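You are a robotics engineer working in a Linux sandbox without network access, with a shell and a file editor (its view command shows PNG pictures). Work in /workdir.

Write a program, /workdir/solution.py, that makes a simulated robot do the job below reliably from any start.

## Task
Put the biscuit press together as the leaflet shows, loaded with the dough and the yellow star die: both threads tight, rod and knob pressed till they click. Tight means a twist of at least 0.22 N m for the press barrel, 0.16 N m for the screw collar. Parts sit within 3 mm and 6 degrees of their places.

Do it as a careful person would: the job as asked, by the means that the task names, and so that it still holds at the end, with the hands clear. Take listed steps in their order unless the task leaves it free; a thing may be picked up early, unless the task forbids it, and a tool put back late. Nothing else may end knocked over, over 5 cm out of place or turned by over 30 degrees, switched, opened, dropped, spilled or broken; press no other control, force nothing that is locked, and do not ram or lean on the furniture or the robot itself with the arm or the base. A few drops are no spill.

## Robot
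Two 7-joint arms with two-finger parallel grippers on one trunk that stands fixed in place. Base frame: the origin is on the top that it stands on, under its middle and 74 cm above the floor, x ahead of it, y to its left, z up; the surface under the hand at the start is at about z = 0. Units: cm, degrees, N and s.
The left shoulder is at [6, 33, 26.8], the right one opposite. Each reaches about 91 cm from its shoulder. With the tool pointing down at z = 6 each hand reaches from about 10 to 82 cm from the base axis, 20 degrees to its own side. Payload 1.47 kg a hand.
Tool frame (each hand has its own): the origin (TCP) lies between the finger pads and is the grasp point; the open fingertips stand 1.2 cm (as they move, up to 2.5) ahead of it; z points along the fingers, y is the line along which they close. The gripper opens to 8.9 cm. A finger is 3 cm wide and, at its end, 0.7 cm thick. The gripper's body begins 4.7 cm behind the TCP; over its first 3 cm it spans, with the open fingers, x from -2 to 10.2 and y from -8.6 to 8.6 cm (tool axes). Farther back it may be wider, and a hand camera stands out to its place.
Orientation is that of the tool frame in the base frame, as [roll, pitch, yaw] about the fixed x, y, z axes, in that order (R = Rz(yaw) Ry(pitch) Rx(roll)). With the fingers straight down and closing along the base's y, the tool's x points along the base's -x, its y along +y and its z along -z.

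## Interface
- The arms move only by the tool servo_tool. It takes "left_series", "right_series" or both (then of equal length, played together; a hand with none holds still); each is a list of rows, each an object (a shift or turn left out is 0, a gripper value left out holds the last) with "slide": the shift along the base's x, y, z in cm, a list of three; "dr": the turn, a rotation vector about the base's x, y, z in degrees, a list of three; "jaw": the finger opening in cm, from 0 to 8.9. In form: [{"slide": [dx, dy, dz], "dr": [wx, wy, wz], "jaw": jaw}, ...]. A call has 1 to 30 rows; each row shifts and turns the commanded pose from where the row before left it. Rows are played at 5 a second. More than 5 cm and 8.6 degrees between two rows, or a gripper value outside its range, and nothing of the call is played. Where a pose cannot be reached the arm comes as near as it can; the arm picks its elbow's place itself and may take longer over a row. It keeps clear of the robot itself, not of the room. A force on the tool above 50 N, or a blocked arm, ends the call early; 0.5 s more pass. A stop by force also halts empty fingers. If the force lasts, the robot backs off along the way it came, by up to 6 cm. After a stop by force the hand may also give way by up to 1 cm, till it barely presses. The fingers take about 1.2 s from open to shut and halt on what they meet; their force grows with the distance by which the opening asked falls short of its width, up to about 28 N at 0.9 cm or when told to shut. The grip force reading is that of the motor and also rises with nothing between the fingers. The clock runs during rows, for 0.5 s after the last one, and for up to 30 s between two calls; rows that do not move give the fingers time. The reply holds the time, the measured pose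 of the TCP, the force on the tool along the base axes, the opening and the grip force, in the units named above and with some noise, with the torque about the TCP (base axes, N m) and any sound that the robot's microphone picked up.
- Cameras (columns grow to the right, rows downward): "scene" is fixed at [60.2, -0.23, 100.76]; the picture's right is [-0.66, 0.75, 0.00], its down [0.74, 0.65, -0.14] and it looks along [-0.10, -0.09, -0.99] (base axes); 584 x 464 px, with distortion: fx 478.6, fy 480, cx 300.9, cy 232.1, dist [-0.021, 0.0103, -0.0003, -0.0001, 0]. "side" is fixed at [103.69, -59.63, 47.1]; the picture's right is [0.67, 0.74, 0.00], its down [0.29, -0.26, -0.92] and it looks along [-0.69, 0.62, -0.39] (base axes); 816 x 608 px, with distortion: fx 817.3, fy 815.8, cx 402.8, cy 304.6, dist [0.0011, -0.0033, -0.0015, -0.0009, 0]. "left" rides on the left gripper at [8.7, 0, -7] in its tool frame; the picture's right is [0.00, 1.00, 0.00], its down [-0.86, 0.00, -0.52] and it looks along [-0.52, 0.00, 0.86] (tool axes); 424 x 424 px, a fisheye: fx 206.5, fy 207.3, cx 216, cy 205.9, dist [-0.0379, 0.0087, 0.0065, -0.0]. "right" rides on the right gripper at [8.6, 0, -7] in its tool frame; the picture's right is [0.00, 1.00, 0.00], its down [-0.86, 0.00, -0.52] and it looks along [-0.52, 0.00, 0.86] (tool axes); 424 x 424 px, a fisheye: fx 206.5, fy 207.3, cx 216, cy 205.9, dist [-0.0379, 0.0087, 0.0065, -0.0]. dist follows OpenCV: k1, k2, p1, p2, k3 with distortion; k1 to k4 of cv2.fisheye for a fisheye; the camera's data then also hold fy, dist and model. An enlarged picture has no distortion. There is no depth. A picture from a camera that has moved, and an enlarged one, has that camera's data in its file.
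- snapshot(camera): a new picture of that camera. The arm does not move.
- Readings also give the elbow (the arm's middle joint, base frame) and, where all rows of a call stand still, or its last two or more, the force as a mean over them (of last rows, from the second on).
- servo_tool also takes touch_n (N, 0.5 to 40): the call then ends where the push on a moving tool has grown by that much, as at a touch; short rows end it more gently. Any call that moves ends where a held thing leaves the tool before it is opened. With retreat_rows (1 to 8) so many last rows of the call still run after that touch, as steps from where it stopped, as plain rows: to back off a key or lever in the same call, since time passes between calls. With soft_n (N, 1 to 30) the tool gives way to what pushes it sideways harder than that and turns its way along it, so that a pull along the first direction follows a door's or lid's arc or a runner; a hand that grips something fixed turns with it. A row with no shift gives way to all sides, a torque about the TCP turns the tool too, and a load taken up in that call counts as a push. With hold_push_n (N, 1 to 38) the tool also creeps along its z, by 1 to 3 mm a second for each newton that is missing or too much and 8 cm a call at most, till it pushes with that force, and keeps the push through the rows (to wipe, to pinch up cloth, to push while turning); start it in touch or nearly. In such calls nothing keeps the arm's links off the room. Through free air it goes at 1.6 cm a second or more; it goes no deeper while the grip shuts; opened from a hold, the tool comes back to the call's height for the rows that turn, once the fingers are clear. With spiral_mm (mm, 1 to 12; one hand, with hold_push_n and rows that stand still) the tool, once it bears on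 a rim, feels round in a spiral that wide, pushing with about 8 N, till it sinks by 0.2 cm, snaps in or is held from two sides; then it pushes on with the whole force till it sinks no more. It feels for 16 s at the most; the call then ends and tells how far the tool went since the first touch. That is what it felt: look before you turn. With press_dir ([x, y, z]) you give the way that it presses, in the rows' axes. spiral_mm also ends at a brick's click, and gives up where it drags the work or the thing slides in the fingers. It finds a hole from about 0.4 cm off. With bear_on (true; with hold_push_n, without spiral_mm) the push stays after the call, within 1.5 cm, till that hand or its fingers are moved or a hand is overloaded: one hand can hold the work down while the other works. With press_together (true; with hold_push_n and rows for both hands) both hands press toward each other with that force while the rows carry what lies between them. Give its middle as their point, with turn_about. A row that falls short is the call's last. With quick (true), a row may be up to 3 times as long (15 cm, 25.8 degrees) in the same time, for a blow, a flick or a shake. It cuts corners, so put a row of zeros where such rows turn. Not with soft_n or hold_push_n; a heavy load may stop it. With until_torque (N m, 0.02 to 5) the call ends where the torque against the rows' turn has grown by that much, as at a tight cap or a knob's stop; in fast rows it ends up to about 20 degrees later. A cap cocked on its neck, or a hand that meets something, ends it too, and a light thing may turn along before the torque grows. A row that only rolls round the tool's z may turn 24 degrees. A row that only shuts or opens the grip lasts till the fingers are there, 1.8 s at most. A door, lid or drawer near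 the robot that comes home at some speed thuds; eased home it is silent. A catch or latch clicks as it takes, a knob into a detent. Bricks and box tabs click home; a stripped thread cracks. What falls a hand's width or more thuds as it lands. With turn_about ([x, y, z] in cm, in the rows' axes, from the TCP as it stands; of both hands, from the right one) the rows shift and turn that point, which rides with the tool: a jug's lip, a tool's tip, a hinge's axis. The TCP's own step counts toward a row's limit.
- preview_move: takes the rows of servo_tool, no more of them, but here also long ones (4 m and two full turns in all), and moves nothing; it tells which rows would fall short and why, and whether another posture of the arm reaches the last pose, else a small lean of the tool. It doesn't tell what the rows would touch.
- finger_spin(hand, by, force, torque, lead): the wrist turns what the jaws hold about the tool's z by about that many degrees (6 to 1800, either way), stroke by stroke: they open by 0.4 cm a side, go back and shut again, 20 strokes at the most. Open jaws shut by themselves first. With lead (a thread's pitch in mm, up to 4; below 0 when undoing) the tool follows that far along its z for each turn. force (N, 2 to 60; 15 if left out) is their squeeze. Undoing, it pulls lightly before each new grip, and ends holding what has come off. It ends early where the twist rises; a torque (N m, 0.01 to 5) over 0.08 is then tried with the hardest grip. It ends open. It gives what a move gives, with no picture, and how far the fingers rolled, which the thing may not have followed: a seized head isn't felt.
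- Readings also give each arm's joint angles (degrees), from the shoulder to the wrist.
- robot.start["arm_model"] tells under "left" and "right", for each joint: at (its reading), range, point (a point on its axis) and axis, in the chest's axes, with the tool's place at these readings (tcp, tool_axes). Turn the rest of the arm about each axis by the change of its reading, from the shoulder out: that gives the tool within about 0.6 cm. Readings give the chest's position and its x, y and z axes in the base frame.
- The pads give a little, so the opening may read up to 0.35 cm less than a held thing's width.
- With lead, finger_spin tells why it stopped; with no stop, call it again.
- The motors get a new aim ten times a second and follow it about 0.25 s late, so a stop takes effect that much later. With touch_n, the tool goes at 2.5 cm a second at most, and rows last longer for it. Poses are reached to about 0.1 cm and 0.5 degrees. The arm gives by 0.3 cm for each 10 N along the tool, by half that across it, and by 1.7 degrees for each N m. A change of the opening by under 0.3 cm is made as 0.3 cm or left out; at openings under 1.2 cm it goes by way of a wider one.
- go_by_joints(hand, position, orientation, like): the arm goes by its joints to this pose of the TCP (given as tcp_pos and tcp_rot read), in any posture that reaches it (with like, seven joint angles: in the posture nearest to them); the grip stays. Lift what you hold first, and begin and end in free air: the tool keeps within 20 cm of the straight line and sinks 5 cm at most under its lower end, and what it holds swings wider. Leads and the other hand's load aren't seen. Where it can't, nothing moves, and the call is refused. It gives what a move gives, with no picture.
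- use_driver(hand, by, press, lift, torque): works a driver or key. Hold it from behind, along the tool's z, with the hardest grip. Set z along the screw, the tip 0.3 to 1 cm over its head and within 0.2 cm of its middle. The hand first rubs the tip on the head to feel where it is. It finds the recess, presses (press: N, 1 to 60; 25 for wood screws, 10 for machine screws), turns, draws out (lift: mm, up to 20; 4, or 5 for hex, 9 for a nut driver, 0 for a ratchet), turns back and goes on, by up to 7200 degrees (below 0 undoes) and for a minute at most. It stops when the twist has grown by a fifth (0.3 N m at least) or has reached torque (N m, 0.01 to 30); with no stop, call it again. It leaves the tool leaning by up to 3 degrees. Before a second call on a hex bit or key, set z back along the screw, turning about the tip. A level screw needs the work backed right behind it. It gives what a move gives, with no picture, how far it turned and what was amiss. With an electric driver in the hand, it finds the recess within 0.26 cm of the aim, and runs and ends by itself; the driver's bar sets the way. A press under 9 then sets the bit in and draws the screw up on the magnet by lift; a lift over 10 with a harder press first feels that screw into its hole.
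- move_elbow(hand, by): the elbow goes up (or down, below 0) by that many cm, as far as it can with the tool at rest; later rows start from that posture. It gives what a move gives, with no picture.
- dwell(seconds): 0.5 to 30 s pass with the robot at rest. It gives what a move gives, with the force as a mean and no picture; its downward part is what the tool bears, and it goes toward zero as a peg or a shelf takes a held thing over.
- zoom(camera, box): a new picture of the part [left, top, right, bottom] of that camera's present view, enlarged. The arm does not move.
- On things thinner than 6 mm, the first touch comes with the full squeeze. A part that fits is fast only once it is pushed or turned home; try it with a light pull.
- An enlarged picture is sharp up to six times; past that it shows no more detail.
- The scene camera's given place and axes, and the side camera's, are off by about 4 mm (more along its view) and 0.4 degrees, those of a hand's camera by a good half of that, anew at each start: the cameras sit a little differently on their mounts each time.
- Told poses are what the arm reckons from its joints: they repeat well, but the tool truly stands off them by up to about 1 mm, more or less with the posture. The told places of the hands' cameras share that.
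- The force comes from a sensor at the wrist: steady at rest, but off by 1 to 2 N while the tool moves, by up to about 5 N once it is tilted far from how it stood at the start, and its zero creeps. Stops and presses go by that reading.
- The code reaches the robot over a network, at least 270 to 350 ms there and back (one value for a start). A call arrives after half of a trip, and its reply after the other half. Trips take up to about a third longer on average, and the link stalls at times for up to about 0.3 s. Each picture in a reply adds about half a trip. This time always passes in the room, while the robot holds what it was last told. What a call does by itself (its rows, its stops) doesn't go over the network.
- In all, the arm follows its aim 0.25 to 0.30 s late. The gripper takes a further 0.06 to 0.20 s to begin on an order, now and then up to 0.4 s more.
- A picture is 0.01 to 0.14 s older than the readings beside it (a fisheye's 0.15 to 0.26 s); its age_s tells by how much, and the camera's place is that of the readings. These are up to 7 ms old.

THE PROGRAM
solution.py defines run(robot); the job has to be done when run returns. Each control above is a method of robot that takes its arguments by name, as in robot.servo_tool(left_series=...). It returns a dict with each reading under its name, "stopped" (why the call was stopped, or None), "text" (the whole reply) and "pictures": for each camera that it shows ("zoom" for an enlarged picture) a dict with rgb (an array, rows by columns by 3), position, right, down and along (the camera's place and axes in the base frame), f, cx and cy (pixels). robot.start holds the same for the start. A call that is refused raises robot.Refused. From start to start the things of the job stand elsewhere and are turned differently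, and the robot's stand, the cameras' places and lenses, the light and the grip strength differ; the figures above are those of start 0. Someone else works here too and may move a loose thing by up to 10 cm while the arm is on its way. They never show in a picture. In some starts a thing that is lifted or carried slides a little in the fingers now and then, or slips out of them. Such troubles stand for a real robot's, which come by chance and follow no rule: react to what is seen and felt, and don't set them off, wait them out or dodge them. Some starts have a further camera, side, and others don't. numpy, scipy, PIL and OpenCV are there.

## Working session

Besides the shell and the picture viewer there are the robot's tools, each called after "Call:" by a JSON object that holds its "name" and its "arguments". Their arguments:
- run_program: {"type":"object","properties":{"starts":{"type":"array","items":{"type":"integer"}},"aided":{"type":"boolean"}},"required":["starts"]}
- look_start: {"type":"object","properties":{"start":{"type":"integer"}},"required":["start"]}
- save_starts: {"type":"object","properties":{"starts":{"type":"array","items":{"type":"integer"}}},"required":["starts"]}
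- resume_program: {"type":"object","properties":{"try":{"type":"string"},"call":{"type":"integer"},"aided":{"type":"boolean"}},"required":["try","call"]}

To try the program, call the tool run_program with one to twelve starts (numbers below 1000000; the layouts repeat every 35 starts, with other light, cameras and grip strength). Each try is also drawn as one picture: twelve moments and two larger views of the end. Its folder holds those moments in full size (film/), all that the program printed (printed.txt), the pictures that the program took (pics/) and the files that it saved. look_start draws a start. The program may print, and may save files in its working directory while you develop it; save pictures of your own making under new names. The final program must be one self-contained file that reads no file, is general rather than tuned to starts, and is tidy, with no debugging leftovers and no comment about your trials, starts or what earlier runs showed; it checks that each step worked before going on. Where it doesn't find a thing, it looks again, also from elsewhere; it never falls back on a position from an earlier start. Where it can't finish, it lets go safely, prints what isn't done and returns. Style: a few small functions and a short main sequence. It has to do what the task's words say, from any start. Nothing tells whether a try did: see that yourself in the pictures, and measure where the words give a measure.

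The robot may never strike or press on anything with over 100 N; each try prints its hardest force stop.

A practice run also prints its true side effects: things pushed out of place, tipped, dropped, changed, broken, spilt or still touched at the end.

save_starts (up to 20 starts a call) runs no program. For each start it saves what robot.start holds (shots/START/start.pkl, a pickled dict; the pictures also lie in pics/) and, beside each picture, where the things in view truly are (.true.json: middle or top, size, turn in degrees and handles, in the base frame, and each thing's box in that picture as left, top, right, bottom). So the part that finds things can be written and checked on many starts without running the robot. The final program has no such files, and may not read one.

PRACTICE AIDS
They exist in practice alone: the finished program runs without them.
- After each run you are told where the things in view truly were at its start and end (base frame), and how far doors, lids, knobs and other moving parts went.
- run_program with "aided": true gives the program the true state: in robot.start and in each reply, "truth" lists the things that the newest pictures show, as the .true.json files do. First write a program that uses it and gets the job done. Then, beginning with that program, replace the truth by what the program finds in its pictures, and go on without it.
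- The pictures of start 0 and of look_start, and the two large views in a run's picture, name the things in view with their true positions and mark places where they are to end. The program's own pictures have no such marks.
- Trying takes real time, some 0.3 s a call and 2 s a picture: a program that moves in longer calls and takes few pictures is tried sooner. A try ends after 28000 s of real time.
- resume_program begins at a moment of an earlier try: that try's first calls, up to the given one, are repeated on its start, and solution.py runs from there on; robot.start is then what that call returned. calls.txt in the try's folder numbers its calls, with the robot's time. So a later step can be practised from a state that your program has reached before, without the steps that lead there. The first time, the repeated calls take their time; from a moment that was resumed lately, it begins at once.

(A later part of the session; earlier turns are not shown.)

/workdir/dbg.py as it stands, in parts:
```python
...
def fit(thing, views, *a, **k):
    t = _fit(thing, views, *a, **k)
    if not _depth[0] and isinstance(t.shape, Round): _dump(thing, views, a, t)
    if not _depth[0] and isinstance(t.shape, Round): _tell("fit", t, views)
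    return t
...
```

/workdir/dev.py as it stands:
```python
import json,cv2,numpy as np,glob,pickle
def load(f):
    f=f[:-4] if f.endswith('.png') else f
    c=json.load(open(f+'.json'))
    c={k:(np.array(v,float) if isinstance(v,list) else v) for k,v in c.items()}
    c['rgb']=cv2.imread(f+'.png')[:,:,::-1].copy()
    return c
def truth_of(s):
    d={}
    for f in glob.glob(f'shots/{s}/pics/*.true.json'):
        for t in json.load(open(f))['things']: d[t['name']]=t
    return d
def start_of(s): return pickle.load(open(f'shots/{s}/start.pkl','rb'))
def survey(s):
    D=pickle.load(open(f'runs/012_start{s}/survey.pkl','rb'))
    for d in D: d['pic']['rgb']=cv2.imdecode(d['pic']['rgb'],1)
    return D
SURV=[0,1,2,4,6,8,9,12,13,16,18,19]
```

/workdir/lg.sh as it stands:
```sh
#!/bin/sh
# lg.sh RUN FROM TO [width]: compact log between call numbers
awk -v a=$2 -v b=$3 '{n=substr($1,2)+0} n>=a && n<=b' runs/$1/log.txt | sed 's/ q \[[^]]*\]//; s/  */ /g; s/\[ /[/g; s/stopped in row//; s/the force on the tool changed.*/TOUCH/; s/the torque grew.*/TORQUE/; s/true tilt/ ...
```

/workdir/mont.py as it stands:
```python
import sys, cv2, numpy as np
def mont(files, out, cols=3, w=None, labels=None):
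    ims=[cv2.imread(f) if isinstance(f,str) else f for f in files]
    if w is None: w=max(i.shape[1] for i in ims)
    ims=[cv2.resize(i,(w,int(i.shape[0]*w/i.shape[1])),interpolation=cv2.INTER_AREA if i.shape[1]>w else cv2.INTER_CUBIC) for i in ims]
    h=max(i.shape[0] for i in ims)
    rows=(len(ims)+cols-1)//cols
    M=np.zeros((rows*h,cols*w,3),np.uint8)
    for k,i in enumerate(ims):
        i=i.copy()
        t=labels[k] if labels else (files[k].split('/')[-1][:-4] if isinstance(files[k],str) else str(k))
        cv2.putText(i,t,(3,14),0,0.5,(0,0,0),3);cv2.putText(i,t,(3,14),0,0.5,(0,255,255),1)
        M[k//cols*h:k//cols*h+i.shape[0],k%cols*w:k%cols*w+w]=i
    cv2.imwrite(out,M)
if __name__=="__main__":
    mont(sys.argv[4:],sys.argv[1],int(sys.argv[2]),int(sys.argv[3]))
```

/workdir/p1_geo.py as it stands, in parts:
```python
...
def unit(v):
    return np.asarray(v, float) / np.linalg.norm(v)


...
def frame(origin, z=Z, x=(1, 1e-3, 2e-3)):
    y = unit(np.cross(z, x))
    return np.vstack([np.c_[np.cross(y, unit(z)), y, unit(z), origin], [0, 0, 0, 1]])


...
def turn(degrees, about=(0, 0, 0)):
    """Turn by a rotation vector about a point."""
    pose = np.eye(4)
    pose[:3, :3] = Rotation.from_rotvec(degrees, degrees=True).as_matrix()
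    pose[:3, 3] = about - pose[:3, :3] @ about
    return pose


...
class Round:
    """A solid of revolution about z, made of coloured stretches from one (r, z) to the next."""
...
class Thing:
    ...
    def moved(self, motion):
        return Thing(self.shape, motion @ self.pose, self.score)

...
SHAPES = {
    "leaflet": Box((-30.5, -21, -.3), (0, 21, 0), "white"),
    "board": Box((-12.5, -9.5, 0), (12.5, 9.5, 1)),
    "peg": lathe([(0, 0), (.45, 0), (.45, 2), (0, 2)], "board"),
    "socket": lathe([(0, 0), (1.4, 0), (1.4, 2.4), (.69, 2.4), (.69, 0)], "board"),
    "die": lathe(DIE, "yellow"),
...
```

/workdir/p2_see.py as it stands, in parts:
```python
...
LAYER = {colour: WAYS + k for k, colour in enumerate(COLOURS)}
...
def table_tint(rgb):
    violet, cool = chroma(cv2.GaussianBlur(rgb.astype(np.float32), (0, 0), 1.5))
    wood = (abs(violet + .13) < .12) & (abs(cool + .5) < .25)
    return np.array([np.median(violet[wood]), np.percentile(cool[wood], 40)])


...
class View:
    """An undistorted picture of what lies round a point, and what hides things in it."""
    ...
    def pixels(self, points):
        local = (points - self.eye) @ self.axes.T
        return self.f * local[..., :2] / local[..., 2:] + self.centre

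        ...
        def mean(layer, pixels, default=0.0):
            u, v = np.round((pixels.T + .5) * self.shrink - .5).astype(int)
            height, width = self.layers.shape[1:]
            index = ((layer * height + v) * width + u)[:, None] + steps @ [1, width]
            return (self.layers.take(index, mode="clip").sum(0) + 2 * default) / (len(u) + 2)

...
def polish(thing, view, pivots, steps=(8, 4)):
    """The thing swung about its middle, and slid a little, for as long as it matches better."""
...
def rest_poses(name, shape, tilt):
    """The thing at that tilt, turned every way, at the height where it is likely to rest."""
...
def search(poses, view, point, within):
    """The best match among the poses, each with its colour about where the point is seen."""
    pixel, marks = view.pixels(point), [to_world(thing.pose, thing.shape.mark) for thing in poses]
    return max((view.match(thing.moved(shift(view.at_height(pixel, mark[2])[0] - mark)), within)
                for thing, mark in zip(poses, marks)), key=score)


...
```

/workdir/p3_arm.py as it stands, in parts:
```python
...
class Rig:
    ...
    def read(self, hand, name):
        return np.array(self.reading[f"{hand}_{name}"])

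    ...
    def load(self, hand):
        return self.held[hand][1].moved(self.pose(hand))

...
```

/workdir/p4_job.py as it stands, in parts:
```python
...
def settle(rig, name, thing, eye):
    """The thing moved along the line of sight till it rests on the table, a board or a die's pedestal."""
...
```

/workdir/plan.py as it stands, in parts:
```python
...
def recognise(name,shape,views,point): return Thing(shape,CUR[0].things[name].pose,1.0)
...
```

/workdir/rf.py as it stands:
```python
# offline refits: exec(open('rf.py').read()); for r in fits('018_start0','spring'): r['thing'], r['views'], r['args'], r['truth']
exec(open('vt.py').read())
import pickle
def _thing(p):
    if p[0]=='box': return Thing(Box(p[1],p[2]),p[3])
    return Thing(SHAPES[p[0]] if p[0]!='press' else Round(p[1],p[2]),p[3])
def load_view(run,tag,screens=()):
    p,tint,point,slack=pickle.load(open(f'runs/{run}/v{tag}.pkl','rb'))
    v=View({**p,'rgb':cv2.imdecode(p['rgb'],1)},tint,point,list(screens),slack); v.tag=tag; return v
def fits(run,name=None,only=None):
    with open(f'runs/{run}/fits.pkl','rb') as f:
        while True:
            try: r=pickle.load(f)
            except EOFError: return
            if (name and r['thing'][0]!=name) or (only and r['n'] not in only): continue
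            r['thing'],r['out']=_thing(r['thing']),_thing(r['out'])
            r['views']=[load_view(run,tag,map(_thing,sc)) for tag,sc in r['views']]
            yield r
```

View /workdir/v/a.jpg

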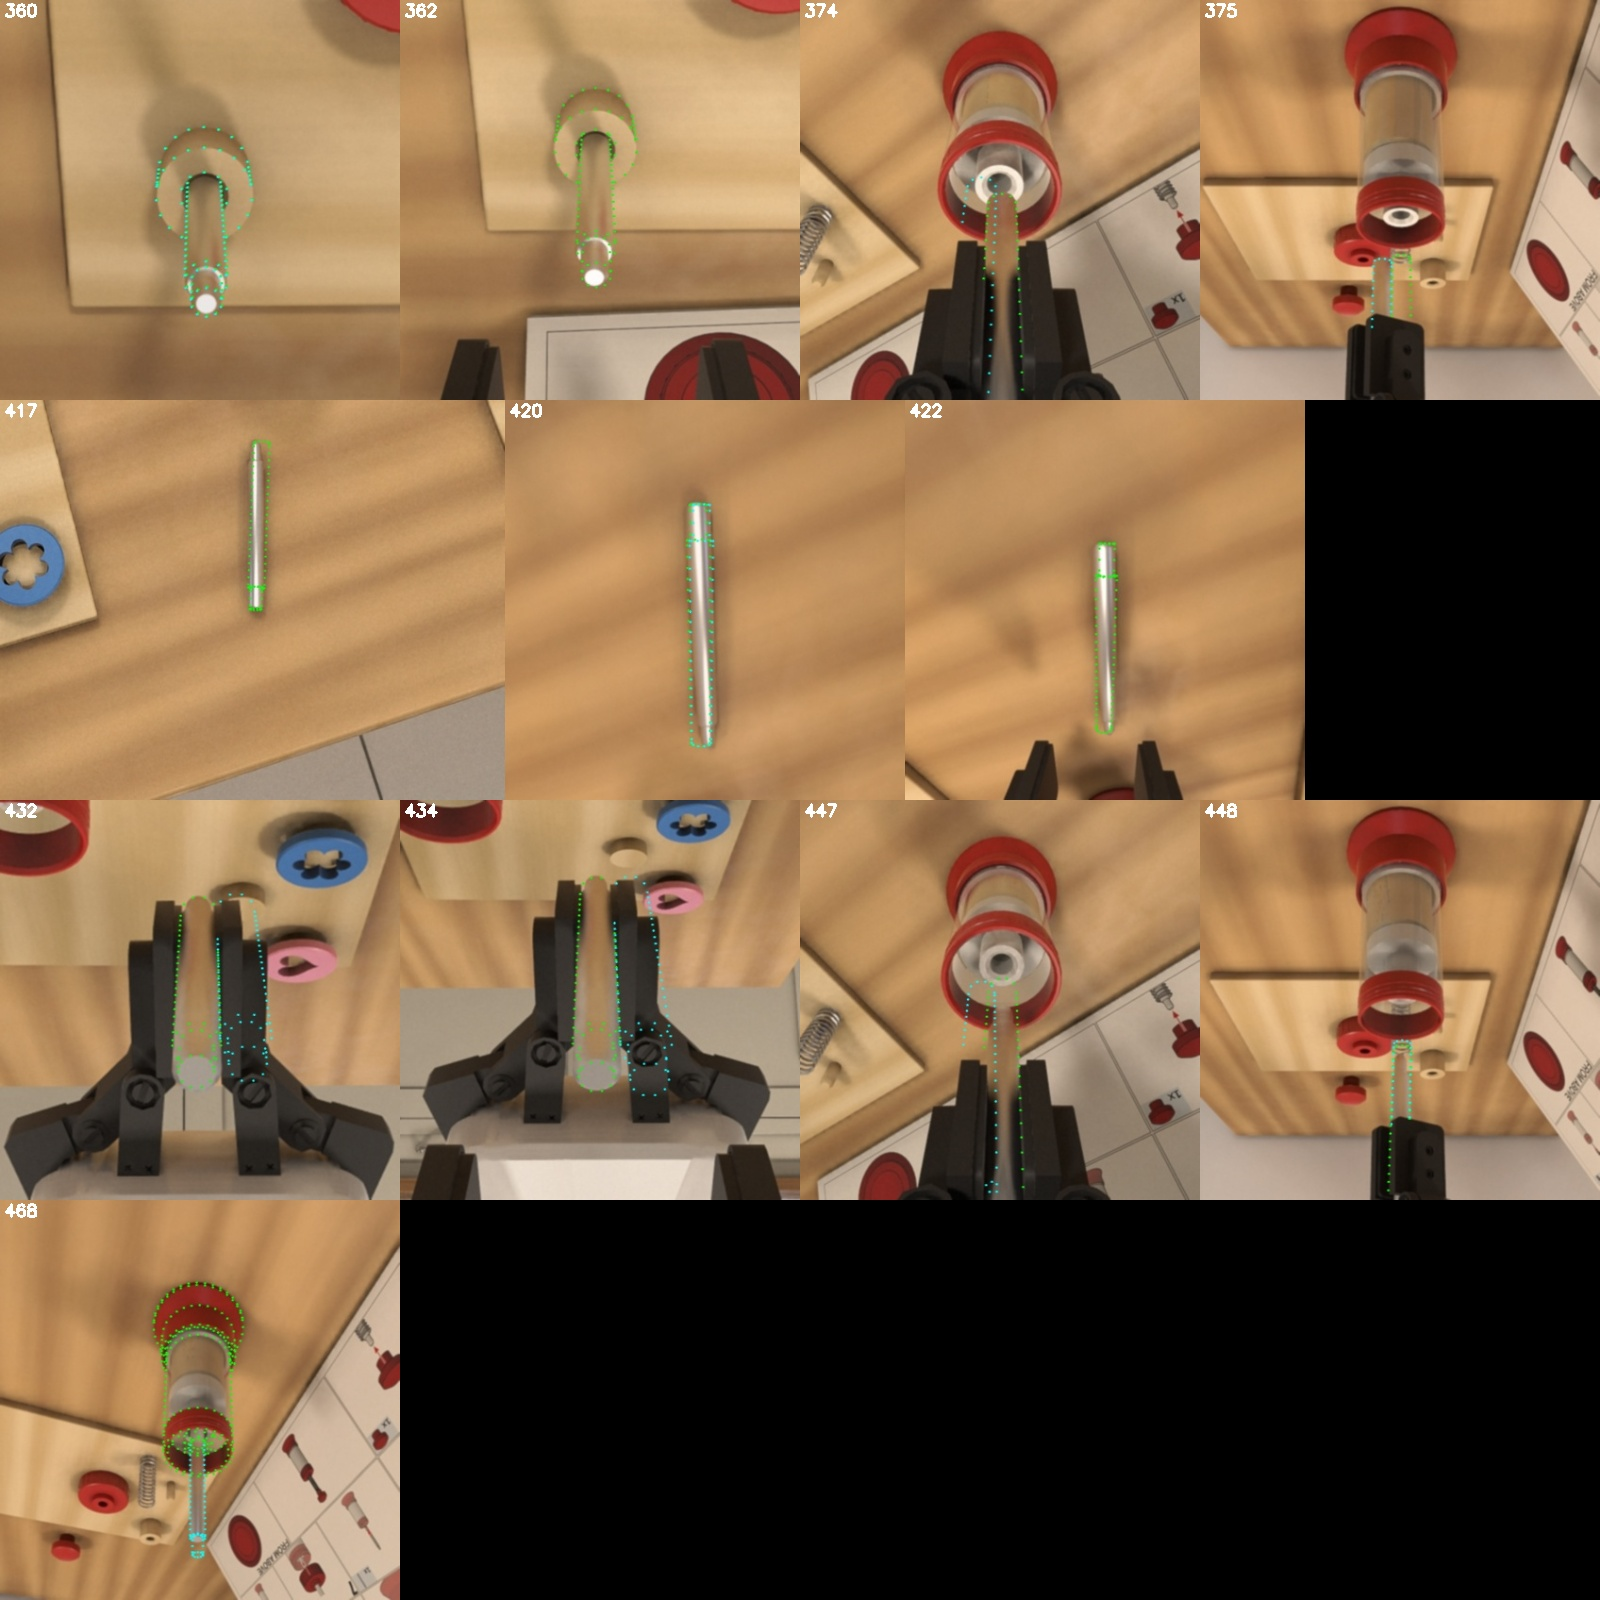

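```bash
cd /workdir && ls runs/*/fits.pkl | tr '\n' ' '; cat > /tmp/c.py <<'E'
import pickle,glob,numpy as np
for run in ['021_start17','021_start9','021_start6','021_start12']:
    last=None; out=[]
    with open(f'runs/{run}/fits.pkl','rb') as f:
        while True:
            try: r=pickle.load(f)
            except EOFError: break
            t=r['truth']; cur=(t['piston']['centre'][2],t['dough']['centre'][2],t['dough'].get('size'))
            if cur!=last and t['piston']['centre'][2]<11 and t['piston']['centre'][2]>5: out.append((r['n'],*cur))
            last=cur
    print(run,out)
print(t['dough'],t['rod'])
E
python3 - < /tmp/c.py; for s in 6 9 12; do grep -A22 "> lower \['[a-z]*', 'rod'" runs/021_start$s/log.txt | grep " rows" | sed 's/ q \[[^]]*\]//; s/  */ /g' | awk '{gsub(/[][]/," "); print}' | awk '{printf "%s/%s%s ", $8, $12, ($0~/snap/?"*":"")}'; echo; done
```

```text
runs/015_start5/fits.pkl runs/017_start3/fits.pkl runs/018_start0/fits.pkl runs/018_start1/fits.pkl runs/018_start2/fits.pkl runs/018_start4/fits.pkl runs/021_start12/fits.pkl runs/021_start17/fits.pkl runs/021_start6/fits.pkl runs/021_start9/fits.pkl 021_start17 [(348, 10.1, 5.2, [4.1, 4.1, 6.2]), (378, 10.0, 5.2, [4.1, 4.1, 6.2]), (398, 9.1, 4.7, [4.1, 4.1, 6.2]), (490, 8.7, 4.5, [4.1, 4.1, 6.2])]
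021_start9 [(291, 10.1, 5.2, [4.1, 4.1, 6.2])]
021_start6 [(354, 10.1, 5.2, [4.1, 4.1, 6.2])]
021_start12 [(283, 10.1, 5.2, [4.1, 4.1, 6.2]), (314, 10.0, 5.2, [4.1, 4.1, 6.2]), (329, 10.1, 5.2, [4.1, 4.1, 6.2])]
{'name': 'chilled dough log', 'centre': [43.9, 1.6, 5.2], 'size': [4.1, 4.1, 6.2], 'yaw': -3.0, 'tilt': 0, 'foot_top_z': [2.1, 8.3]} {'name': 'plunger rod', 'centre': [43.9, 1.4, 15.5], 'size': [1.0, 1.0, 10.5], 'yaw': 53.0, 'tilt': 0, 'foot_top_z': [10.3, 20.8]}
18.77/-0.3 16.67/-0.2 16.66/2.8 16.45/3.3 16.23/4.5 16.02/3.6 15.86/5.1 15.73/6.3 16.26/18.6* 16.4/3.2 26.12/-0.4 
18.74/-0.9 16.62/-0.4 16.55/2.7 16.42/2.9 16.13/3.7 15.96/4. 15.78/5. 15.63/6.2 15.71/11.6* 16.35/9.3 25.56/-0.8 
18.76/0. 16.81/1.6 16.65/2.1 16.4/2.8 16.18/3.9 16.04/5.2 15.9/6.9 15.73/8.9 15.65/10.7 15.98/19.9* 16.24/3.9 26.07/-0.4 
```

```bash
cd /workdir && cat > /tmp/c.py <<'E'
exec(open('rf.py').read())
import glob
np.set_printoptions(precision=2,suppress=True)
for f in sorted(glob.glob('runs/*/fits.pkl')):
    run=f.split('/')[1]; seen=set(); out=[]
    with open(f,'rb') as fh:
        while True:
            try: r=pickle.load(fh)
            except EOFError: break
            n=r['thing'][0]
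            if n in('press','box') or len(r['views'])!=2 or r['views'][0][0][4:]==r['views'][1][0][4:] or n in seen: continue
            seen.add(n); t=_thing(r['thing']); tr=r['truth'].get(n)
            if tr: e=t.middle-tr['centre']; out.append(f"{n[:3]} {np.hypot(*e[:2]):.1f}/{e[2]:+.1f}/{tr.get('tilt')}")
    print(run,' | '.join(out))
print()
for f in sorted(glob.glob('runs/*/fits.pkl')):
    run=f.split('/')[1]; rel=None; press=None; done=set()
    for r in fits(run):
        if len(r['views'])!=2 or r['views'][0].tag[4:]==r['views'][1].tag[4:]: continue
        if r['thing'].shape is not SHAPES['rod']:
            press=r; 
            if r['thing'].shape in SHAPES.values(): rel=None
            continue
        if r['n'] in done: continue
        done.add(r['n'])
        v=r['views'][0]; v.slack=np.array([.03,.03]); cam=frame(v.eye,v.axes[2],v.axes[0])
        if rel is None or r['n']>lastn+10: rel=r['thing'].moved(np.linalg.inv(cam))
        lastn=r['n']; rod=rel.moved(cam)
        p=fit(press['thing'],[v],(2,2,.01,.01,.01,.01),2)
        ep=p.foot[:2]-r['truth']['ring']['centre'][:2]; ep2=p.foot[:2]-r['truth']['piston']['centre'][:2]
        ty=unit(v.axes[0][:2]); tx=np.array([ty[1],-ty[0]]); M=np.array([tx,ty])
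        res=[M@(rod.middle[:2]-r['truth']['rod']['centre'][:2]-ep)]
        sc=[]
        for loose,within in (((.3,.3,.01,.01,.01,.01),.3),((.5,.5,.01,2,2,2),.5),((1,1,.01,.01,.01,.01),1)):
            q=fit(rod,[v],loose,within); res.append(M@(q.foot[:2]+rod.middle[:2]-rod.foot[:2]-r['truth']['rod']['centre'][:2]-ep)); sc.append(q.score)
        print(run,r['n'],f"{p.score:.2f} dz {rod.middle[2]-r['truth']['rod']['centre'][2]:+.2f}",*res,np.array(sc))
E
python3 - < /tmp/c.py
```

```text
015_start5 die 0.1/+0.1/0 | bar 0.1/+0.7/0 | dou 0.0/+0.0/1 | pis 0.2/+0.0/0 | rod 0.1/-0.1/0 | col 0.2/-0.0/0 | spr 0.0/-0.1/0 | kno 0.3/+0.0/0
017_start3 die 0.4/-0.0/1 | bar 0.2/+0.6/0 | dou 0.4/+0.0/0 | pis 0.2/+0.0/0 | rod 0.1/+0.0/0 | col 0.1/+0.0/0 | spr 0.1/-0.0/0 | kno 0.2/-0.1/0
018_start0 die 0.1/-0.1/1 | bar 0.3/+0.1/1 | dou 0.1/-0.0/0 | pis 0.3/-0.0/0 | rod 0.3/-0.0/0 | col 0.3/-0.0/0 | spr 0.7/+0.3/6 | kno 0.3/-0.0/0
018_start1 die 0.2/+0.0/180 | bar 0.2/+0.4/1 | dou 0.3/-0.0/0 | pis 0.0/-0.0/1
018_start2 die 0.2/-0.0/0 | bar 0.2/+0.0/0 | dou 0.3/+0.1/0 | pis 0.2/+0.0/2 | rod 0.1/-0.1/0 | col 0.2/+0.0/0 | spr 0.3/-0.0/1 | kno 0.2/-0.0/0
018_start4 die 0.2/-0.0/0 | bar 0.1/+0.2/1 | dou 0.2/-0.2/1 | pis 0.1/-0.1/0 | rod 0.0/+0.1/0 | col 0.0/-0.0/0
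021_start12 die 0.2/-0.1/0 | bar 0.1/+0.3/0 | dou 0.2/+0.0/0 | pis 0.2/+0.0/1 | rod 0.1/+0.1/0 | col 0.1/-0.1/0 | spr 0.1/-0.0/0 | kno 0.2/+0.0/0
021_start17 die 0.2/-0.1/0 | bar 0.2/+0.1/0 | dou 0.2/+0.0/0 | pis 0.2/-0.1/0 | rod 0.3/+0.0/0
021_start6 die 0.1/-0.1/0 | bar 0.1/-0.2/0 | dou 0.3/-0.1/0 | pis 0.1/-0.0/0 | rod 0.2/-0.1/0 | col 0.1/+0.0/0 | spr 0.0/-0.1/0 | kno 0.1/+0.1/0
021_start9 die 0.1/+0.0/0 | bar 0.0/+0.2/1 | dou 0.3/-0.2/0 | pis 0.2/+0.1/0 | rod 0.0/-0.0/0 | col 0.1/-0.0/0 | spr 0.0/-0.0/1 | kno 0.0/+0.0/1

015_start5 281 0.87 dz -0.06 [0.   0.21] [0.2  0.09] [ 0.15 -0.08] [0.63 0.68] [0.54 0.64 0.59]
015_start5 284 0.88 dz -0.03 [0.02 0.11] [-0.03  0.03] [ 0.21 -0.16] [0.38 0.77] [0.46 0.62 0.37]
015_start5 299 0.82 dz -0.18 [ 0.18 -0.04] [ 0.09 -0.02] [-0.07 -0.03] [ 0.08 -0.02] [0.59 0.58 0.59]
017_start3 396 0.83 dz +0.03 [0.01 0.04] [0.04 0.01] [0.02 0.02] [0.43 0.02] [0.67 0.65 0.6 ]
017_start3 399 0.85 dz +0.01 [-0.01 -0.02] [0.08 0.01] [-0.01 -0.04] [0.08 0.01] [0.67 0.65 0.67]
017_start3 411 0.11 dz +0.41 [-0.52 -0.02] [-0.59  0.05] [-1.16  0.05] [-1.04  0.04] [0.28 0.62 0.67]
018_start0 287 0.83 dz -0.03 [-0.08  0.16] [0.09 0.04] [0.03 0.05] [0.09 0.04] [0.67 0.71 0.67]
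018_start0 290 0.86 dz -0.02 [-0.12  0.15] [-0.06  0.02] [-0.01  0.06] [-0.06  0.02] [0.51 0.57 0.52]
018_start2 327 0.84 dz -0.07 [-0.14  0.25] [-0.24  0.08] [-0.37  0.07] [-0.05  0.86] [0.52 0.62 0.43]
018_start2 330 0.90 dz -0.02 [-0.09  0.17] [-0.03  0.03] [-0.2   0.06] [ 0.63 -0.22] [0.51 0.62 0.57]
018_start2 333 0.85 dz -0.02 [-0.03  0.05] [-0.11 -0.08] [ 0.05 -0.06] [ 0.37 -0.28] [0.5  0.59 0.58]
018_start4 310 0.86 dz +0.06 [-0.   -0.17] [-0.04  0.02] [-0.08 -0.01] [0.44 0.03] [0.6  0.54 0.74]
018_start4 313 0.89 dz +0.06 [-0.02 -0.22] [0.05 0.01] [ 0.15 -0.02] [ 0.84 -0.68] [0.61 0.6  0.39]
021_start12 302 0.85 dz +0.08 [-0.11 -0.01] [0.01 0.02] [-0.02  0.05] [0.01 0.03] [0.68 0.58 0.68]
021_start12 305 0.87 dz +0.01 [-0.09  0.01] [0.08 0.02] [0.09 0.05] [0.08 0.01] [0.6  0.63 0.6 ]
021_start12 308 0.84 dz +0.09 [-0.05 -0.01] [ 0.13 -0.02] [-0.1   0.04] [ 0.66 -0.01] [0.54 0.59 0.54]
021_start12 311 0.86 dz +0.10 [-0.11 -0.05] [ 0.01 -0.06] [-0.04 -0.01] [ 0.03 -0.06] [0.56 0.6  0.53]
021_start17 372 0.83 dz +0.00 [ 0.03 -0.05] [ 0.11 -0.05] [ 0.06 -0.06] [-0.   -0.09] [0.6  0.62 0.57]
021_start17 375 0.87 dz +0.03 [-0.04 -0.12] [ 0.08 -0.11] [ 0.07 -0.09] [ 0.09 -0.11] [0.47 0.47 0.46]
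021_start17 445 0.81 dz +0.28 [-0.01 -0.02] [-0.06 -0.1 ] [-0.09 -0.08] [-0.01 -0.11] [0.67 0.67 0.68]
021_start17 448 0.86 dz +0.36 [ 0.04 -0.02] [ 0.06 -0.1 ] [ 0.1  -0.02] [ 0.46 -0.05] [0.35 0.41 0.41]
021_start6 373 0.86 dz -0.06 [-0.19  0.16] [-0.08  0.04] [-0.03  0.03] [-0.07  0.03] [0.64 0.66 0.65]
021_start6 376 0.87 dz -0.05 [-0.19  0.09] [-0.03 -0.  ] [-0.05 -0.01] [-0.04 -0.02] [0.61 0.64 0.61]
021_start9 310 0.84 dz -0.02 [-0.1   0.02] [-0.24 -0.14] [-0.33 -0.11] [ 0.25 -0.13] [0.67 0.62 0.69]
021_start9 313 0.88 dz -0.05 [-0.09 -0.01] [ 0.03 -0.12] [ 0.06 -0.09] [ 0.04 -0.12] [0.49 0.54 0.5 ]
```

```bash
cd /workdir && for d in runs/015_start5 runs/017_start3 runs/018_start0 runs/018_start2 runs/021_start6 runs/021_start9 runs/021_start12; do for p in rod knob; do echo -n "$d $p: "; grep -A22 "> lower \['[a-z]*', '$p'" $d/log.txt | grep " rows" | sed 's/ q \[[^]]*\]//; s/  */ /g' | awk '{gsub(/[][]/," "); print}' | awk '{printf "%s/%s%s ", $8, $12, ($0~/snap/?"*":"")}'; echo; done; done; grep -h -m1 -A3 "HEARD snap" runs/021_start9/log.txt | cut -c1-260;  for d in runs/021_start6 runs/021_start9 runs/021_start12 runs/018_start0; do for p in die barrel dough piston collar spring; do echo -n "$p: "; awk "/> lower \['[a-z]*', '$p'/{f=1;next} /fit press/{f=0} f" $d/log.txt | grep " rows" | sed 's/ q \[[^]]*\]//; s/  */ /g' | awk '{gsub(/[][]/," "); print}' | awk '{printf "%s%s ", $8, ($0~/STOP/?"T":"")}'; done; echo; done
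```

```text
runs/015_start5 rod: 18.69/-0.4 16.78/0.8 16.79/3.4 16.58/3.4 16.43/4. 16.25/4. 16.05/4.6 15.95/5.1 15.83/6.4 16.21/14.8* 16.63/13.5 24.44/-0.3 
runs/015_start5 knob: 24.98/-0.2 23.55/0.8 23.54/2.8 23.54/5.8 23.53/8.9 23.52/11.1 23.51/12.8 23.49/16.4 23.48/17.9 23.48/20.5 23.47/22.9 23.46/25.3 23.48/15.1 26./0.1 27.69/0.3 25.35/3.4 25.32/6.1 
runs/017_start3 rod: 18.82/0.2 16.81/3.5 16.53/4. 16.35/4.2 16.15/4.9 15.99/5.6 16.41/15.5* 16.68/5.3 24.95/0.1 
runs/017_start3 knob: 25.16/0.3 23.52/1.2 23.5/3.6 23.49/7.3 23.47/10. 23.46/12.6 23.45/16.2 23.44/19.2 23.42/22.2 23.42/24.6 23.32/26.4* 23.35/6.9 26.69/0.3 
runs/018_start0 rod: 18.78/0.6 16.69/2.8 16.45/4.4 16.24/5.4 16.06/4.9 15.86/6. 15.73/6.7 16.23/18.* 16.53/5.2 25.92/0.2 
runs/018_start0 knob: 24.96/0.7 23.41/1.3 23.4/3.4 23.39/7.2 23.38/9.4 23.4/13.1 23.37/15.5 23.37/17.8 23.35/21.1 23.25/22.6* 23.26/5.2 27.83/0.3 
runs/018_start2 rod: 18.56/-0.7 16.58/0.3 16.59/2.4 16.36/2.7 16.07/3. 15.9/3.8 15.73/6.2 15.57/7.1 15.45/8.6 15.35/11.1 15.72/20.3* 16.04/5.8 25.86/-0.5 
runs/018_start2 knob: 24.87/-0.4 23.5/0.7 23.49/2.9 23.47/7.3 23.46/9.6 23.45/13.6 23.44/15.9 23.44/19. 23.43/22.7 23.42/25.3 23.4/29. 23.3/30.2* 23.37/6.1 27.76/-0.3 
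runs/021_start6 rod: 18.77/-0.3 16.67/-0.2 16.66/2.8 16.45/3.3 16.23/4.5 16.02/3.6 15.86/5.1 15.73/6.3 16.26/18.6* 16.4/3.2 26.12/-0.4 
runs/021_start6 knob: 25.45/0.4 23.66/1.6 23.65/4.3 23.62/8.2 23.6/10.6 23.6/13.3 23.59/17.7 23.58/19.6 23.6/23.6 23.59/26. 23.57/28.8 23.45/31.6* 23.52/6.4 27.84/0.5 
runs/021_start9 rod: 18.74/-0.9 16.62/-0.4 16.55/2.7 16.42/2.9 16.13/3.7 15.96/4. 15.78/5. 15.63/6.2 15.71/11.6* 16.35/9.3 25.56/-0.8 
runs/021_start9 knob: 25.21/-0.4 23.55/0. 23.53/2.3 23.51/5.9 23.48/8.8 23.47/12.6 23.46/15.3 23.46/17.4 23.44/21. 23.36/22.6* 23.38/5.5 27.86/-0.4 
runs/021_start12 rod: 18.76/0. 16.81/1.6 16.65/2.1 16.4/2.8 16.18/3.9 16.04/5.2 15.9/6.9 15.73/8.9 15.65/10.7 15.98/19.9* 16.24/3.9 26.07/-0.4 
runs/021_start12 knob: 24.99/0.3 23.48/1.2 23.47/3.4 23.45/7.4 23.45/10.3 23.44/13.8 23.43/16.6 23.43/19.3 23.41/23.1 23.32/24.7* 23.4/5.1 27.86/0.1 
[323] t621 L 1 rows [43.48 -5.22 15.71] F [-1.5  1.9 11.6] Mz 0.02 op 1.0 28.2 q [ 43  16   2 108  -1  56  11] HEARD snap  
[324] t622 L 1 rows [43.53 -5.23 16.35] F [-0.5  0.1  9.3] Mz 0.0 op 1.0 27.7 q [ 43  16   2 108  -1  56  11]   
[325] t625 L jaw 3.4 [43.53 -5.22 16.4 ] F [-0.5  0.8 -0.9] Mz 0.0 op 3.36 0.1 q [ 43  16   2 108  -1  56  11]   
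[326] t626 L 5 rows [43.28 -4.97 25.56] F [-0.5  0.9 -0.8] Mz -0.01 op 3.36 0.1 q [43 12  3 98  0 71 11]   
die: 6.59 5.72T barrel: 14.53 13.44T dough: 20.5 16.94 15.05 piston: 18.13 14.81 collar: 23.06 19.44 16.1 spring: 27.22 23.65 20.09 19.73T 
die: 6.66 5.71T barrel: 15.01 13.88T dough: 20.11 16.56 15.06T piston: 18.05 14.89 collar: 23.11 19.44 16.29 spring: 27.22 23.63 19.98 19.61T 
die: 6.4 5.75T barrel: 15.07 14.02T dough: 20.13 16.56 15.05T piston: 17.81 14.83T collar: 22.9 19.29 16.13 spring: 27.26 23.66 20.02 19.7T 
die: 6.62 5.73T barrel: 14.73 13.71T dough: 20.09 16.47 15.04T piston: 17.98 14.97 collar: 22.81 19.19 16.02 spring: 27.37 23.77 20.24 20.T 
```

```bash
cd /workdir && cat > /tmp/c.py <<'E'
exec(open('rf.py').read())
np.set_printoptions(precision=2,suppress=True,linewidth=200)
run='021_start17'
for tag,pt in (('417_scene',[56.5,-12,.5]),('420_right',[56.5,-12,.5]),('422_right',[56.5,-12,.5])):
    v=load_view(run,tag); t=settle.__globals__['recognise']('rod',SHAPES['rod'],[v],np.array([61.,-11,.5]),2.5)
    for th in (t,t.moved(turn(180*Z,t.middle))):
        q=fit(th,[v],(1,1,.01,.01,.01,3)); print(tag,q.foot,q.axis,f"{q.score:.2f}",end=' | ')
    side=unit(np.cross(t.axis,t.middle-v.eye)); zs=np.arange(-1,11.6,.5)
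    P=t.foot+zs[:,None,None]*t.axis+np.linspace(-.8,.8,33)[:,None]*side
    px=np.float32(v.pixels(P)*v.shrink)
    print(); print(cv2.remap(v.layers[LAYER['metal']],px,None,cv2.INTER_LINEAR).mean(1)*1.6)
    print(1.6-cv2.remap(v.layers[LAYER['wood']],px,None,cv2.INTER_LINEAR).mean(1)*1.6)
E
python3 - < /tmp/c.py; python3 - <<'E'
import cv2,pickle,numpy as np
ims=[]
for tag in ('417_scene','420_right','422_right','415_scene','354_scene'):
    p=pickle.load(open(f'/workdir/runs/021_start17/v{tag}.pkl','rb'))[0] if __import__('os').path.exists(f'/workdir/runs/021_start17/v{tag}.pkl') else None
    i=cv2.imdecode(p['rgb'],1)[:,:,::-1] if p else cv2.imread(f'/workdir/runs/021_start17/o{tag}.jpg'); print(tag,i.shape,p is not None)
    h,w=i.shape[:2]; i=i[:,w//2-h//4:w//2+h//4]; ims.append(cv2.resize(i,(300,600),interpolation=cv2.INTER_CUBIC))
cv2.imwrite('/workdir/v/a.jpg',np.hstack(ims))
E
```

```text
417_scene (462, 584, 3) False
420_right (424, 424, 3) False
422_right (424, 424, 3) False
415_scene (462, 584, 3) False
354_scene (462, 584, 3) FalseTraceback (most recent call last):
  File "<stdin>", line 5, in <module>
  File "<string>", line 8, in load_view
FileNotFoundError: [Errno 2] No such file or directory: 'runs/021_start17/v417_scene.pkl'
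```

```bash
cd /workdir && ls runs/021_start17/pics | wc -l; ls runs/021_start17/pics | grep -n zoom | sed -n '1,400p' | awk -F: '{printf "%s ",$2}' | cut -c1-600; echo; cat vt.py; grep -n "zoom" runs/021_start17/calls.txt | sed -n '88,110p' | cut -c1-120
```

```text
332
006_zoom.json 006_zoom.png 007_zoom.json 007_zoom.png 009_zoom.json 009_zoom.png 010_zoom.json 010_zoom.png 011_zoom.json 011_zoom.png 012_zoom.json 012_zoom.png 013_zoom.json 013_zoom.png 015_zoom.json 015_zoom.png 016_zoom.json 016_zoom.png 017_zoom.json 017_zoom.png 018_zoom.json 018_zoom.png 019_zoom.json 019_zoom.png 021_zoom.json 021_zoom.png 022_zoom.json 022_zoom.png 023_zoom.json 023_zoom.png 024_zoom.json 024_zoom.png 028_zoom.json 028_zoom.png 031_zoom.json 031_zoom.png 044_zoom.json 044_zoom.png 045_zoom.json 045_zoom.png 047_zoom.json 047_zoom.png 048_zoom.json 048_zoom.png 052_zo

import time
from dev import *
from mont import mont
exec(open('p1_geo.py').read()); exec(open('p2_see.py').read())
np.set_printoptions(precision=2,suppress=True,linewidth=200)
NAME={"press foot ring":"ring","star die":"die","press barrel":"barrel","chilled dough log":"dough","piston":"piston","plunger rod":"rod","screw collar":"collar","long spring":"spring","palm knob":"knob","flower die":"blue die","heart die":"pink die","die board":"die board","plunger board":"rod board","biscuit press leaflet":"leaflet"}
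def undist(p):
    p=dict(p); K=np.array([[p['f'],0,p['cx']],[0,p['fy'],p['cy']],[0,0,1]]); K2=K.copy(); K2[1,1]=p['f']
    p['rgb']=cv2.undistort(p['rgb'],K,np.array(p['dist']),None,K2); return p
def tint_of(p,fish=False):
    C=chroma(cv2.GaussianBlur(p['rgb'].astype(np.float32),(0,0),1.5)).reshape(2,-1)
    w=(abs(C[0]+.13)<.12)&(abs(C[1]+.5)<.25)
    return np.array([np.median(C[0][w]),np.percentile(C[1][w],40)])
def draw(view,things,crop=None,up=1):
    im=cv2.resize(view.rgb.clip(0,255).astype(np.uint8)[:,:,::-1],None,fx=up,fy=up,interpolation=cv2.INTER_CUBIC).copy()
    for t,c in zip(things,[(0,255,0),(255,255,0)]*20):
        for u in (view.edges(t,t.shape.reach/12)[1]+.5)*up-.5: cv2.circle(im,(int(u[0]*16),int(u[1]*16)),14,c,-1,cv2.LINE_AA,4)
    return im
def placed(shape,middle,axis):
    return Thing(shape,frame(np.array(middle)-unit(axis)*shape.middle[2],axis))
exec(open('p3_arm.py').read())
def rpose(r,h): 
    T=np.eye(4); T[:3,:3]=Rotation.from_euler('xyz',r[h+'_tcp_rot'],degrees=True).as_matrix(); T[:3,3]=r[h+'_tcp_pos']; return T
378:378 785.3 s zoom
398:398 811.9 s zoom
403:403 821.8 s zoom
408:408 830.6 s zoom
413:413 838.8 s zoom
414:414 839.5 s zoom
415:415 840.4 s zoom
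416:416 841.1 s zoom
417:417 841.9 s zoom
420:420 848.2 s zoom
422:422 850.7 s zoom
432:432 872.8 s zoom
434:434 875.1 s zoom
444:444 899.4 s zoom
445:445 899.9 s zoom
447:447 901.8 s zoom
448:448 902.3 s zoom
451:451 909.8 s zoom
468:468 932.9 s zoom
490:490 971.1 s zoom
512:512 1009.4 s zoom
530:530 1044.0 s zoom
531:531 1044.7 s zoom
```

```bash
cd /workdir && python3 - <<'E'
import glob,cv2,numpy as np,json
run='runs/021_start17'
zs=sorted(glob.glob(run+'/pics/*_zoom.png'),key=lambda f:int(f.split('/')[-1].split('_')[0]))
calls=[int(l.split()[0]) for l in open(run+'/calls.txt') if 'zoom' in l]
print(len(zs),len(calls)); m=dict(zip(calls,zs)); print([m[k] for k in (415,417,420,422)]); print(open(m[417][:-3]+'json').read()[:400])
E
sed -n 1,30p dev.py
```

```text
162 162
['runs/021_start17/pics/468_zoom.png', 'runs/021_start17/pics/470_zoom.png', 'runs/021_start17/pics/473_zoom.png', 'runs/021_start17/pics/476_zoom.png']
{"position": [78.33, -20.37, 101.15], "right": [0.3152, 0.949, 0.0], "down": [0.8739, -0.2902, -0.39], "along": [-0.3701, 0.1229, -0.9208], "f": 1870.8, "cx": 329.8, "cy": -190.6, "age_s": 0.096}
import json,cv2,numpy as np,glob,pickle
def load(f):
    f=f[:-4] if f.endswith('.png') else f
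    c=json.load(open(f+'.json'))
    c={k:(np.array(v,float) if isinstance(v,list) else v) for k,v in c.items()}
    c['rgb']=cv2.imread(f+'.png')[:,:,::-1].copy()
    return c
def truth_of(s):
    d={}
    for f in glob.glob(f'shots/{s}/pics/*.true.json'):
        for t in json.load(open(f))['things']: d[t['name']]=t
    return d
def start_of(s): return pickle.load(open(f'shots/{s}/start.pkl','rb'))
def survey(s):
    D=pickle.load(open(f'runs/012_start{s}/survey.pkl','rb'))
    for d in D: d['pic']['rgb']=cv2.imdecode(d['pic']['rgb'],1)
    return D
SURV=[0,1,2,4,6,8,9,12,13,16,18,19]
```

```bash
cd /workdir && cat >> rf.py <<'E'
def zoom_of(run,n,point,screens=()):
    """the View of zoom call n, from pics/"""
    import glob
    zs=sorted(glob.glob(f'runs/{run}/pics/*_zoom.png'),key=lambda f:int(f.split('/')[-1].split('_')[0]))
    calls=[int(l.split()[0]) for l in open(f'runs/{run}/calls.txt') if 'zoom' in l]
    cam=glob.glob(f'runs/{run}/o{n:03d}_*.jpg')[0].split('_')[-1][:-4]
    tint=pickle.load(open(sorted(glob.glob(f'runs/{run}/v*_{cam}.pkl') or glob.glob(f'runs/{run}/v*.pkl'))[0],'rb'))[1]
    if cam=='scene': tint=table_tint(load(zs[0])['rgb'])
    return View(load(dict(zip(calls,zs))[n]),tint,np.array(point,float),list(screens))
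E
cat > /tmp/c.py <<'E'
exec(open('rf.py').read())
run='021_start17'; ims=[]
for n in (417,420,422):
    v=zoom_of(run,n,[56.5,-12,.5]); t=recognise('rod',SHAPES['rod'],[v],np.array([61.,-11,.5]),2.5)
    for th in (t,t.moved(turn(180*Z,t.middle))):
        q=fit(th,[v],(1,1,.01,.01,.01,3)); print(n,q.foot,q.axis,f"{q.score:.2f}",end=' | ')
    side=unit(np.cross(t.axis,t.middle-v.eye)); zs=np.arange(-1,11.6,.5)
    P=t.foot+zs[:,None,None]*t.axis+np.linspace(-.8,.8,33)[:,None]*side
    px=np.float32(v.pixels(P)*v.shrink)
    print(); print(cv2.remap(v.layers[LAYER['metal']],px,None,cv2.INTER_LINEAR).mean(1)*1.6)
    P=t.foot+np.arange(-1,11.5,.02)[:,None,None]*t.axis+np.arange(-1.2,1.2,.02)[:,None]*side
    ims.append(cv2.remap(v.rgb,np.float32(v.pixels(P)),None,cv2.INTER_CUBIC).transpose(1,0,2)[:,:,::-1])
for n,p in ((415,[19,-43,.5]),(354,[18.5,-42,.5])):
    v=zoom_of(run,n,p); ims.append(cv2.resize(v.rgb[:,:,::-1],(625,495))[100:400])
cv2.imwrite('v/a.jpg',np.vstack(ims).clip(0,255))
E
python3 - < /tmp/c.py
```

```text
417 [ 52.23 -14.45   1.34] [ 0.96  0.25 -0.12] 0.43 | 417 [ 62.18 -11.83   1.34] [-0.96 -0.25 -0.12] 0.38 | 
[0.   0.01 0.29 0.68 0.82 0.84 0.81 0.52 0.21 0.   0.   0.   0.   0.   0.   0.   0.   0.   0.   0.   0.   0.   0.   0.   0.   0.  ]
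420 [ 51.58 -13.36  -0.25] [ 0.95 -0.3   0.12] 0.70 | 420 [ 61.6  -16.4   -0.25] [-0.95  0.28  0.12] 0.69 | 
[0.   0.2  0.44 0.47 0.58 0.6  0.63 0.65 0.65 0.66 0.66 0.66 0.66 0.68 0.7  0.71 0.71 0.72 0.73 0.71 0.71 0.71 0.7  0.29 0.   0.  ]
422 [ 50.3  -15.66   2.2 ] [ 0.86  0.45 -0.25] 0.40 | 422 [ 58.24 -10.82   2.2 ] [-0.85 -0.47 -0.25] 0.33 | 
[0.01 0.   0.   0.   0.   0.   0.   0.   0.   0.52 0.75 0.74 0.29 0.   0.   0.   0.   0.   0.   0.   0.   0.   0.   0.   0.   0.  ][ WARN:0@0.673] global loadsave.cpp:1063 imwrite_ Unsupported depth image for selected encoder is fallbacked to CV_8U.
```

```bash
cd /workdir && sed -i 's/\[61.,-11,.5\]/[61.,-16,.5]/; s/\[56.5,-12,.5\]/[56.5,-15,.5]/' /tmp/c.py && python3 - < /tmp/c.py 2>&1 | grep -v WARN
```

```text
417 [ 51.07 -12.91   0.61] [ 0.94 -0.35 -0.05] 0.64 | 417 [ 60.82 -16.61   0.61] [-0.94  0.34 -0.05] 0.67 | 
[0.   0.   0.09 0.47 0.48 0.69 0.69 0.71 0.71 0.72 0.72 0.72 0.73 0.73 0.75 0.76 0.78 0.8  0.78 0.78 0.78 0.78 0.78 0.   0.   0.  ]
420 [ 52.75 -14.01   0.97] [ 0.96 -0.26 -0.1 ] 0.63 | 420 [ 62.53 -16.61   0.97] [-0.96  0.26 -0.1 ] 0.61 | 
[0.35 0.43 0.55 0.58 0.61 0.62 0.63 0.64 0.64 0.65 0.66 0.69 0.71 0.71 0.72 0.72 0.71 0.72 0.75 0.73 0.7  0.   0.   0.   0.   0.  ]
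422 [ 51.43 -13.8    0.82] [ 0.97 -0.25 -0.03] 0.49 | 422 [ 61.61 -16.4    0.82] [-0.96  0.27 -0.03] 0.66 | 
[0.   0.   0.   0.37 0.44 0.56 0.57 0.58 0.61 0.61 0.61 0.6  0.6  0.61 0.64 0.67 0.7  0.72 0.72 0.76 0.76 0.76 0.75 0.37 0.   0.  ]
```

View /workdir/v/a.jpg

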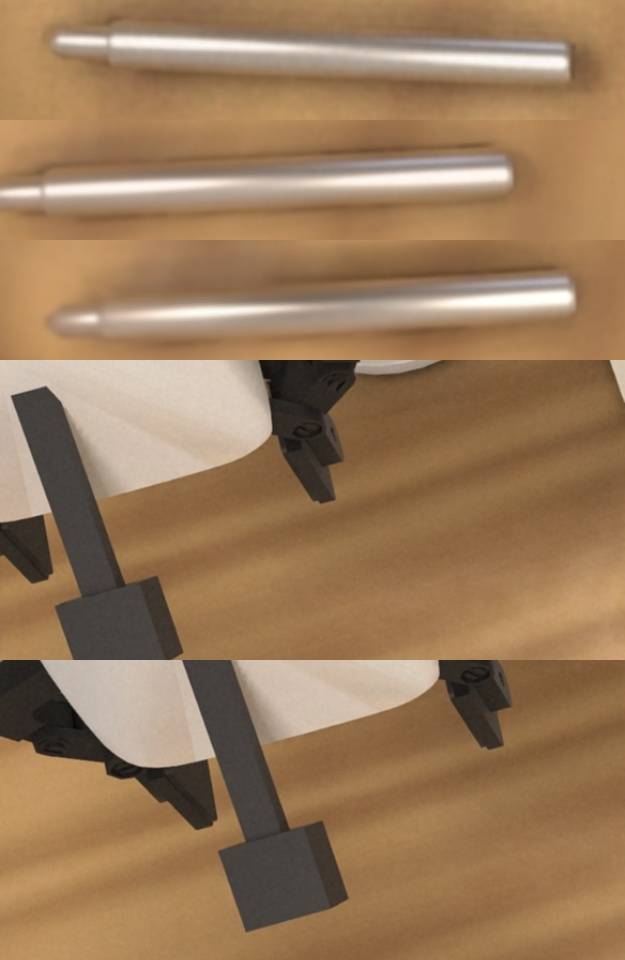

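```bash
cd /workdir && cat > /tmp/c.py <<'E'
exec(open('rf.py').read())
run='021_start17'
LY=Round(SHAPES['rod'].stretches,['metal']*5)
rng=np.random.default_rng(0)
def rec(views,point):
    v=views[-1]
    t=search(rest_poses('x',LY,90),v,point,2.5)
    t=polish(t,v,[Z]); 
    return [fit(th,views,(1,1,.7,8,8,8)) for th in (t,t.moved(turn(180*Z,t.middle)))]
V={n:zoom_of(run,n,[56.5,-15,.5]) for n in (417,420,422)}
for ns in ((417,),(420,),(420,422)):
    for k in range(4):
        p=np.array([56.3,-14.9,.5])+np.r_[rng.uniform(-2,2,2),0]
        r=sorted(rec([V[n] for n in ns],p),key=lambda t:t.axis[0])
        print(ns,*[f"{t.score:.2f} {t.middle} {t.axis}" for t in r])
for n,p in ((415,[19,-43,.5]),(354,[18.5,-42,.5]),(355,[18,-42,.5]),(416,[18,-42,.5])):
    v=zoom_of(run,n,p); print(n,[max(round(t.score,2) for t in rec([v],np.array(p)+np.r_[rng.uniform(-4,4,2),0])) for k in range(5)])
E
python3 - < /tmp/c.py 2>&1 | grep -v WARN
```

```text
(417,) 0.62 [ 55.88 -15.06   0.59] [-0.96  0.24  0.12] 0.58 [ 55.87 -15.05   0.69] [ 0.96 -0.24 -0.14]
(417,) 0.65 [ 55.96 -14.86   0.51] [-0.93  0.34  0.13] 0.63 [ 56.   -14.74   0.34] [ 0.94 -0.34 -0.06]
(417,) 0.62 [ 55.9  -15.04   0.56] [-0.97  0.24  0.1 ] 0.58 [ 55.92 -15.03   0.57] [ 0.97 -0.23 -0.09]
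(417,) 0.67 [ 56.06 -14.74   0.64] [-0.95  0.32  0.04] 0.63 [ 56.04 -14.71   0.38] [ 0.94 -0.34 -0.07]
(420,) 0.66 [ 56.51 -14.99   0.47] [-0.96  0.26  0.03] 0.59 [ 56.57 -15.05   0.42] [ 0.97 -0.23 -0.02]
(420,) 0.64 [ 56.56 -15.02   0.55] [-0.96  0.26  0.09] 0.57 [ 57.   -15.18   0.51] [ 0.97 -0.23 -0.02]
(420,) 0.67 [ 56.54 -15.     0.5 ] [-0.96  0.26  0.04] 0.57 [ 56.57 -15.06   0.48] [ 0.97 -0.23 -0.02]
(420,) 0.65 [ 56.56 -15.01   0.53] [-0.97  0.26  0.03] 0.59 [ 57.01 -15.17   0.47] [ 0.97 -0.23 -0.05]
(420, 422) 0.68 [ 56.51 -14.98   0.38] [-0.96  0.26  0.1 ] 0.60 [ 56.54 -15.08   0.56] [ 0.97 -0.24 -0.05]
(420, 422) 0.66 [ 56.52 -14.99   0.47] [-0.96  0.26  0.11] 0.60 [ 56.55 -15.09   0.62] [ 0.97 -0.24 -0.04]
(420, 422) 0.69 [ 56.58 -14.97   0.47] [-0.94  0.27  0.23] 0.62 [ 56.56 -15.11   0.62] [ 0.97 -0.24 -0.03]
(420, 422) 0.60 [ 56.89 -15.09   0.05] [-0.96  0.26  0.09] 0.55 [ 56.93 -15.16   0.44] [ 0.97 -0.23 -0.04]
415 [np.float64(0.43), np.float64(0.36), np.float64(0.28), np.float64(0.3), np.float64(0.56)]
354 [np.float64(0.29), np.float64(0.55), np.float64(0.29), np.float64(0.29), np.float64(0.29)]
355 [np.float64(0.59), np.float64(0.58), np.float64(0.58), np.float64(0.37), np.float64(0.44)]
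416 [np.float64(0.52), np.float64(0.59), np.float64(0.51), np.float64(0.48), np.float64(0.59)]
```

```bash
cd /workdir && sh lg.sh 021_start17 50 67 120 | grep -v "fit\|joints"; sh lg.sh 021_start6 48 56 120 | grep "rows"
```

```text
[50] seen_in_place -> sc 0.83 foot [0.02 0.06 2.59] tilt 0.5 0.1s
[50] > poke ['right', 'die']
[51] t76 R jaw 0.0 [35.03 -38.03 32.01] F [-0.1 -0.3 -0.2] Mz 0.01 op 0.0 22.9 
[54] t86 R 30 rows [42. -11.17 4.92] F [0. 0.2 -0.3] Mz 0.01 op 0.0 22.6 
[55] t88 R 5 rows [42.03 -11.16 4.63] F [-0.2 -0.2 0.3] Mz 0.01 op 0.0 22.6 STOP  5  TOUCH
[56] t90 R 5 rows [41.91 -11.19 9.37] F [-0.1 -0.4 -0.3] Mz -0.01 op 0.0 22.6 
[58] t96 R jaw 8.9 [41.92 -11.19 9.34] F [0.2 -0.4 -0.1] Mz 0.0 op 8.84 0.0 
[61] seen_in_place -> sc 0.89 foot [-0.01 -0.06 2.6 ] tilt 0.2 0.2s
[61] > poke ['left', 'die']
[62] t102 L jaw 0.0 [35.04 34.54 31.97] F [0.2 -0.1 -0.1] Mz 0.0 op 0.0 22.3 
[65] t114 L 30 rows [42. -11.19 4.87] F [0.3 -0.6 0. ] Mz 0.01 op 0.0 23.0 
[66] t116 L 5 rows [42. -11.25 4.55] F [0.2 -0.4 0.5] Mz 0.01 op 0.0 23.1 STOP  5  TOUCH
[67] t118 L 5 rows [41.95 -11.12 9.36] F [0.4 -0.5 -0.3] Mz 0.0 op 0.0 22.6 
[52] t81 R 30 rows [44.1 0.92 4.88] F [0.2 -0.1 0. ] Mz 0.0 op 0.0 22.8 
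[53] t83 R 5 rows [44.17 1.01 4.55] F [0.3 -0.1 0.4] Mz 0.01 op 0.0 22.5 STOP  5  TOUCH
[54] t85 R 5 rows [44.03 0.91 9.37] F [0.1 0. 0.1] Mz -0.01 op 0.0 22.4 
```

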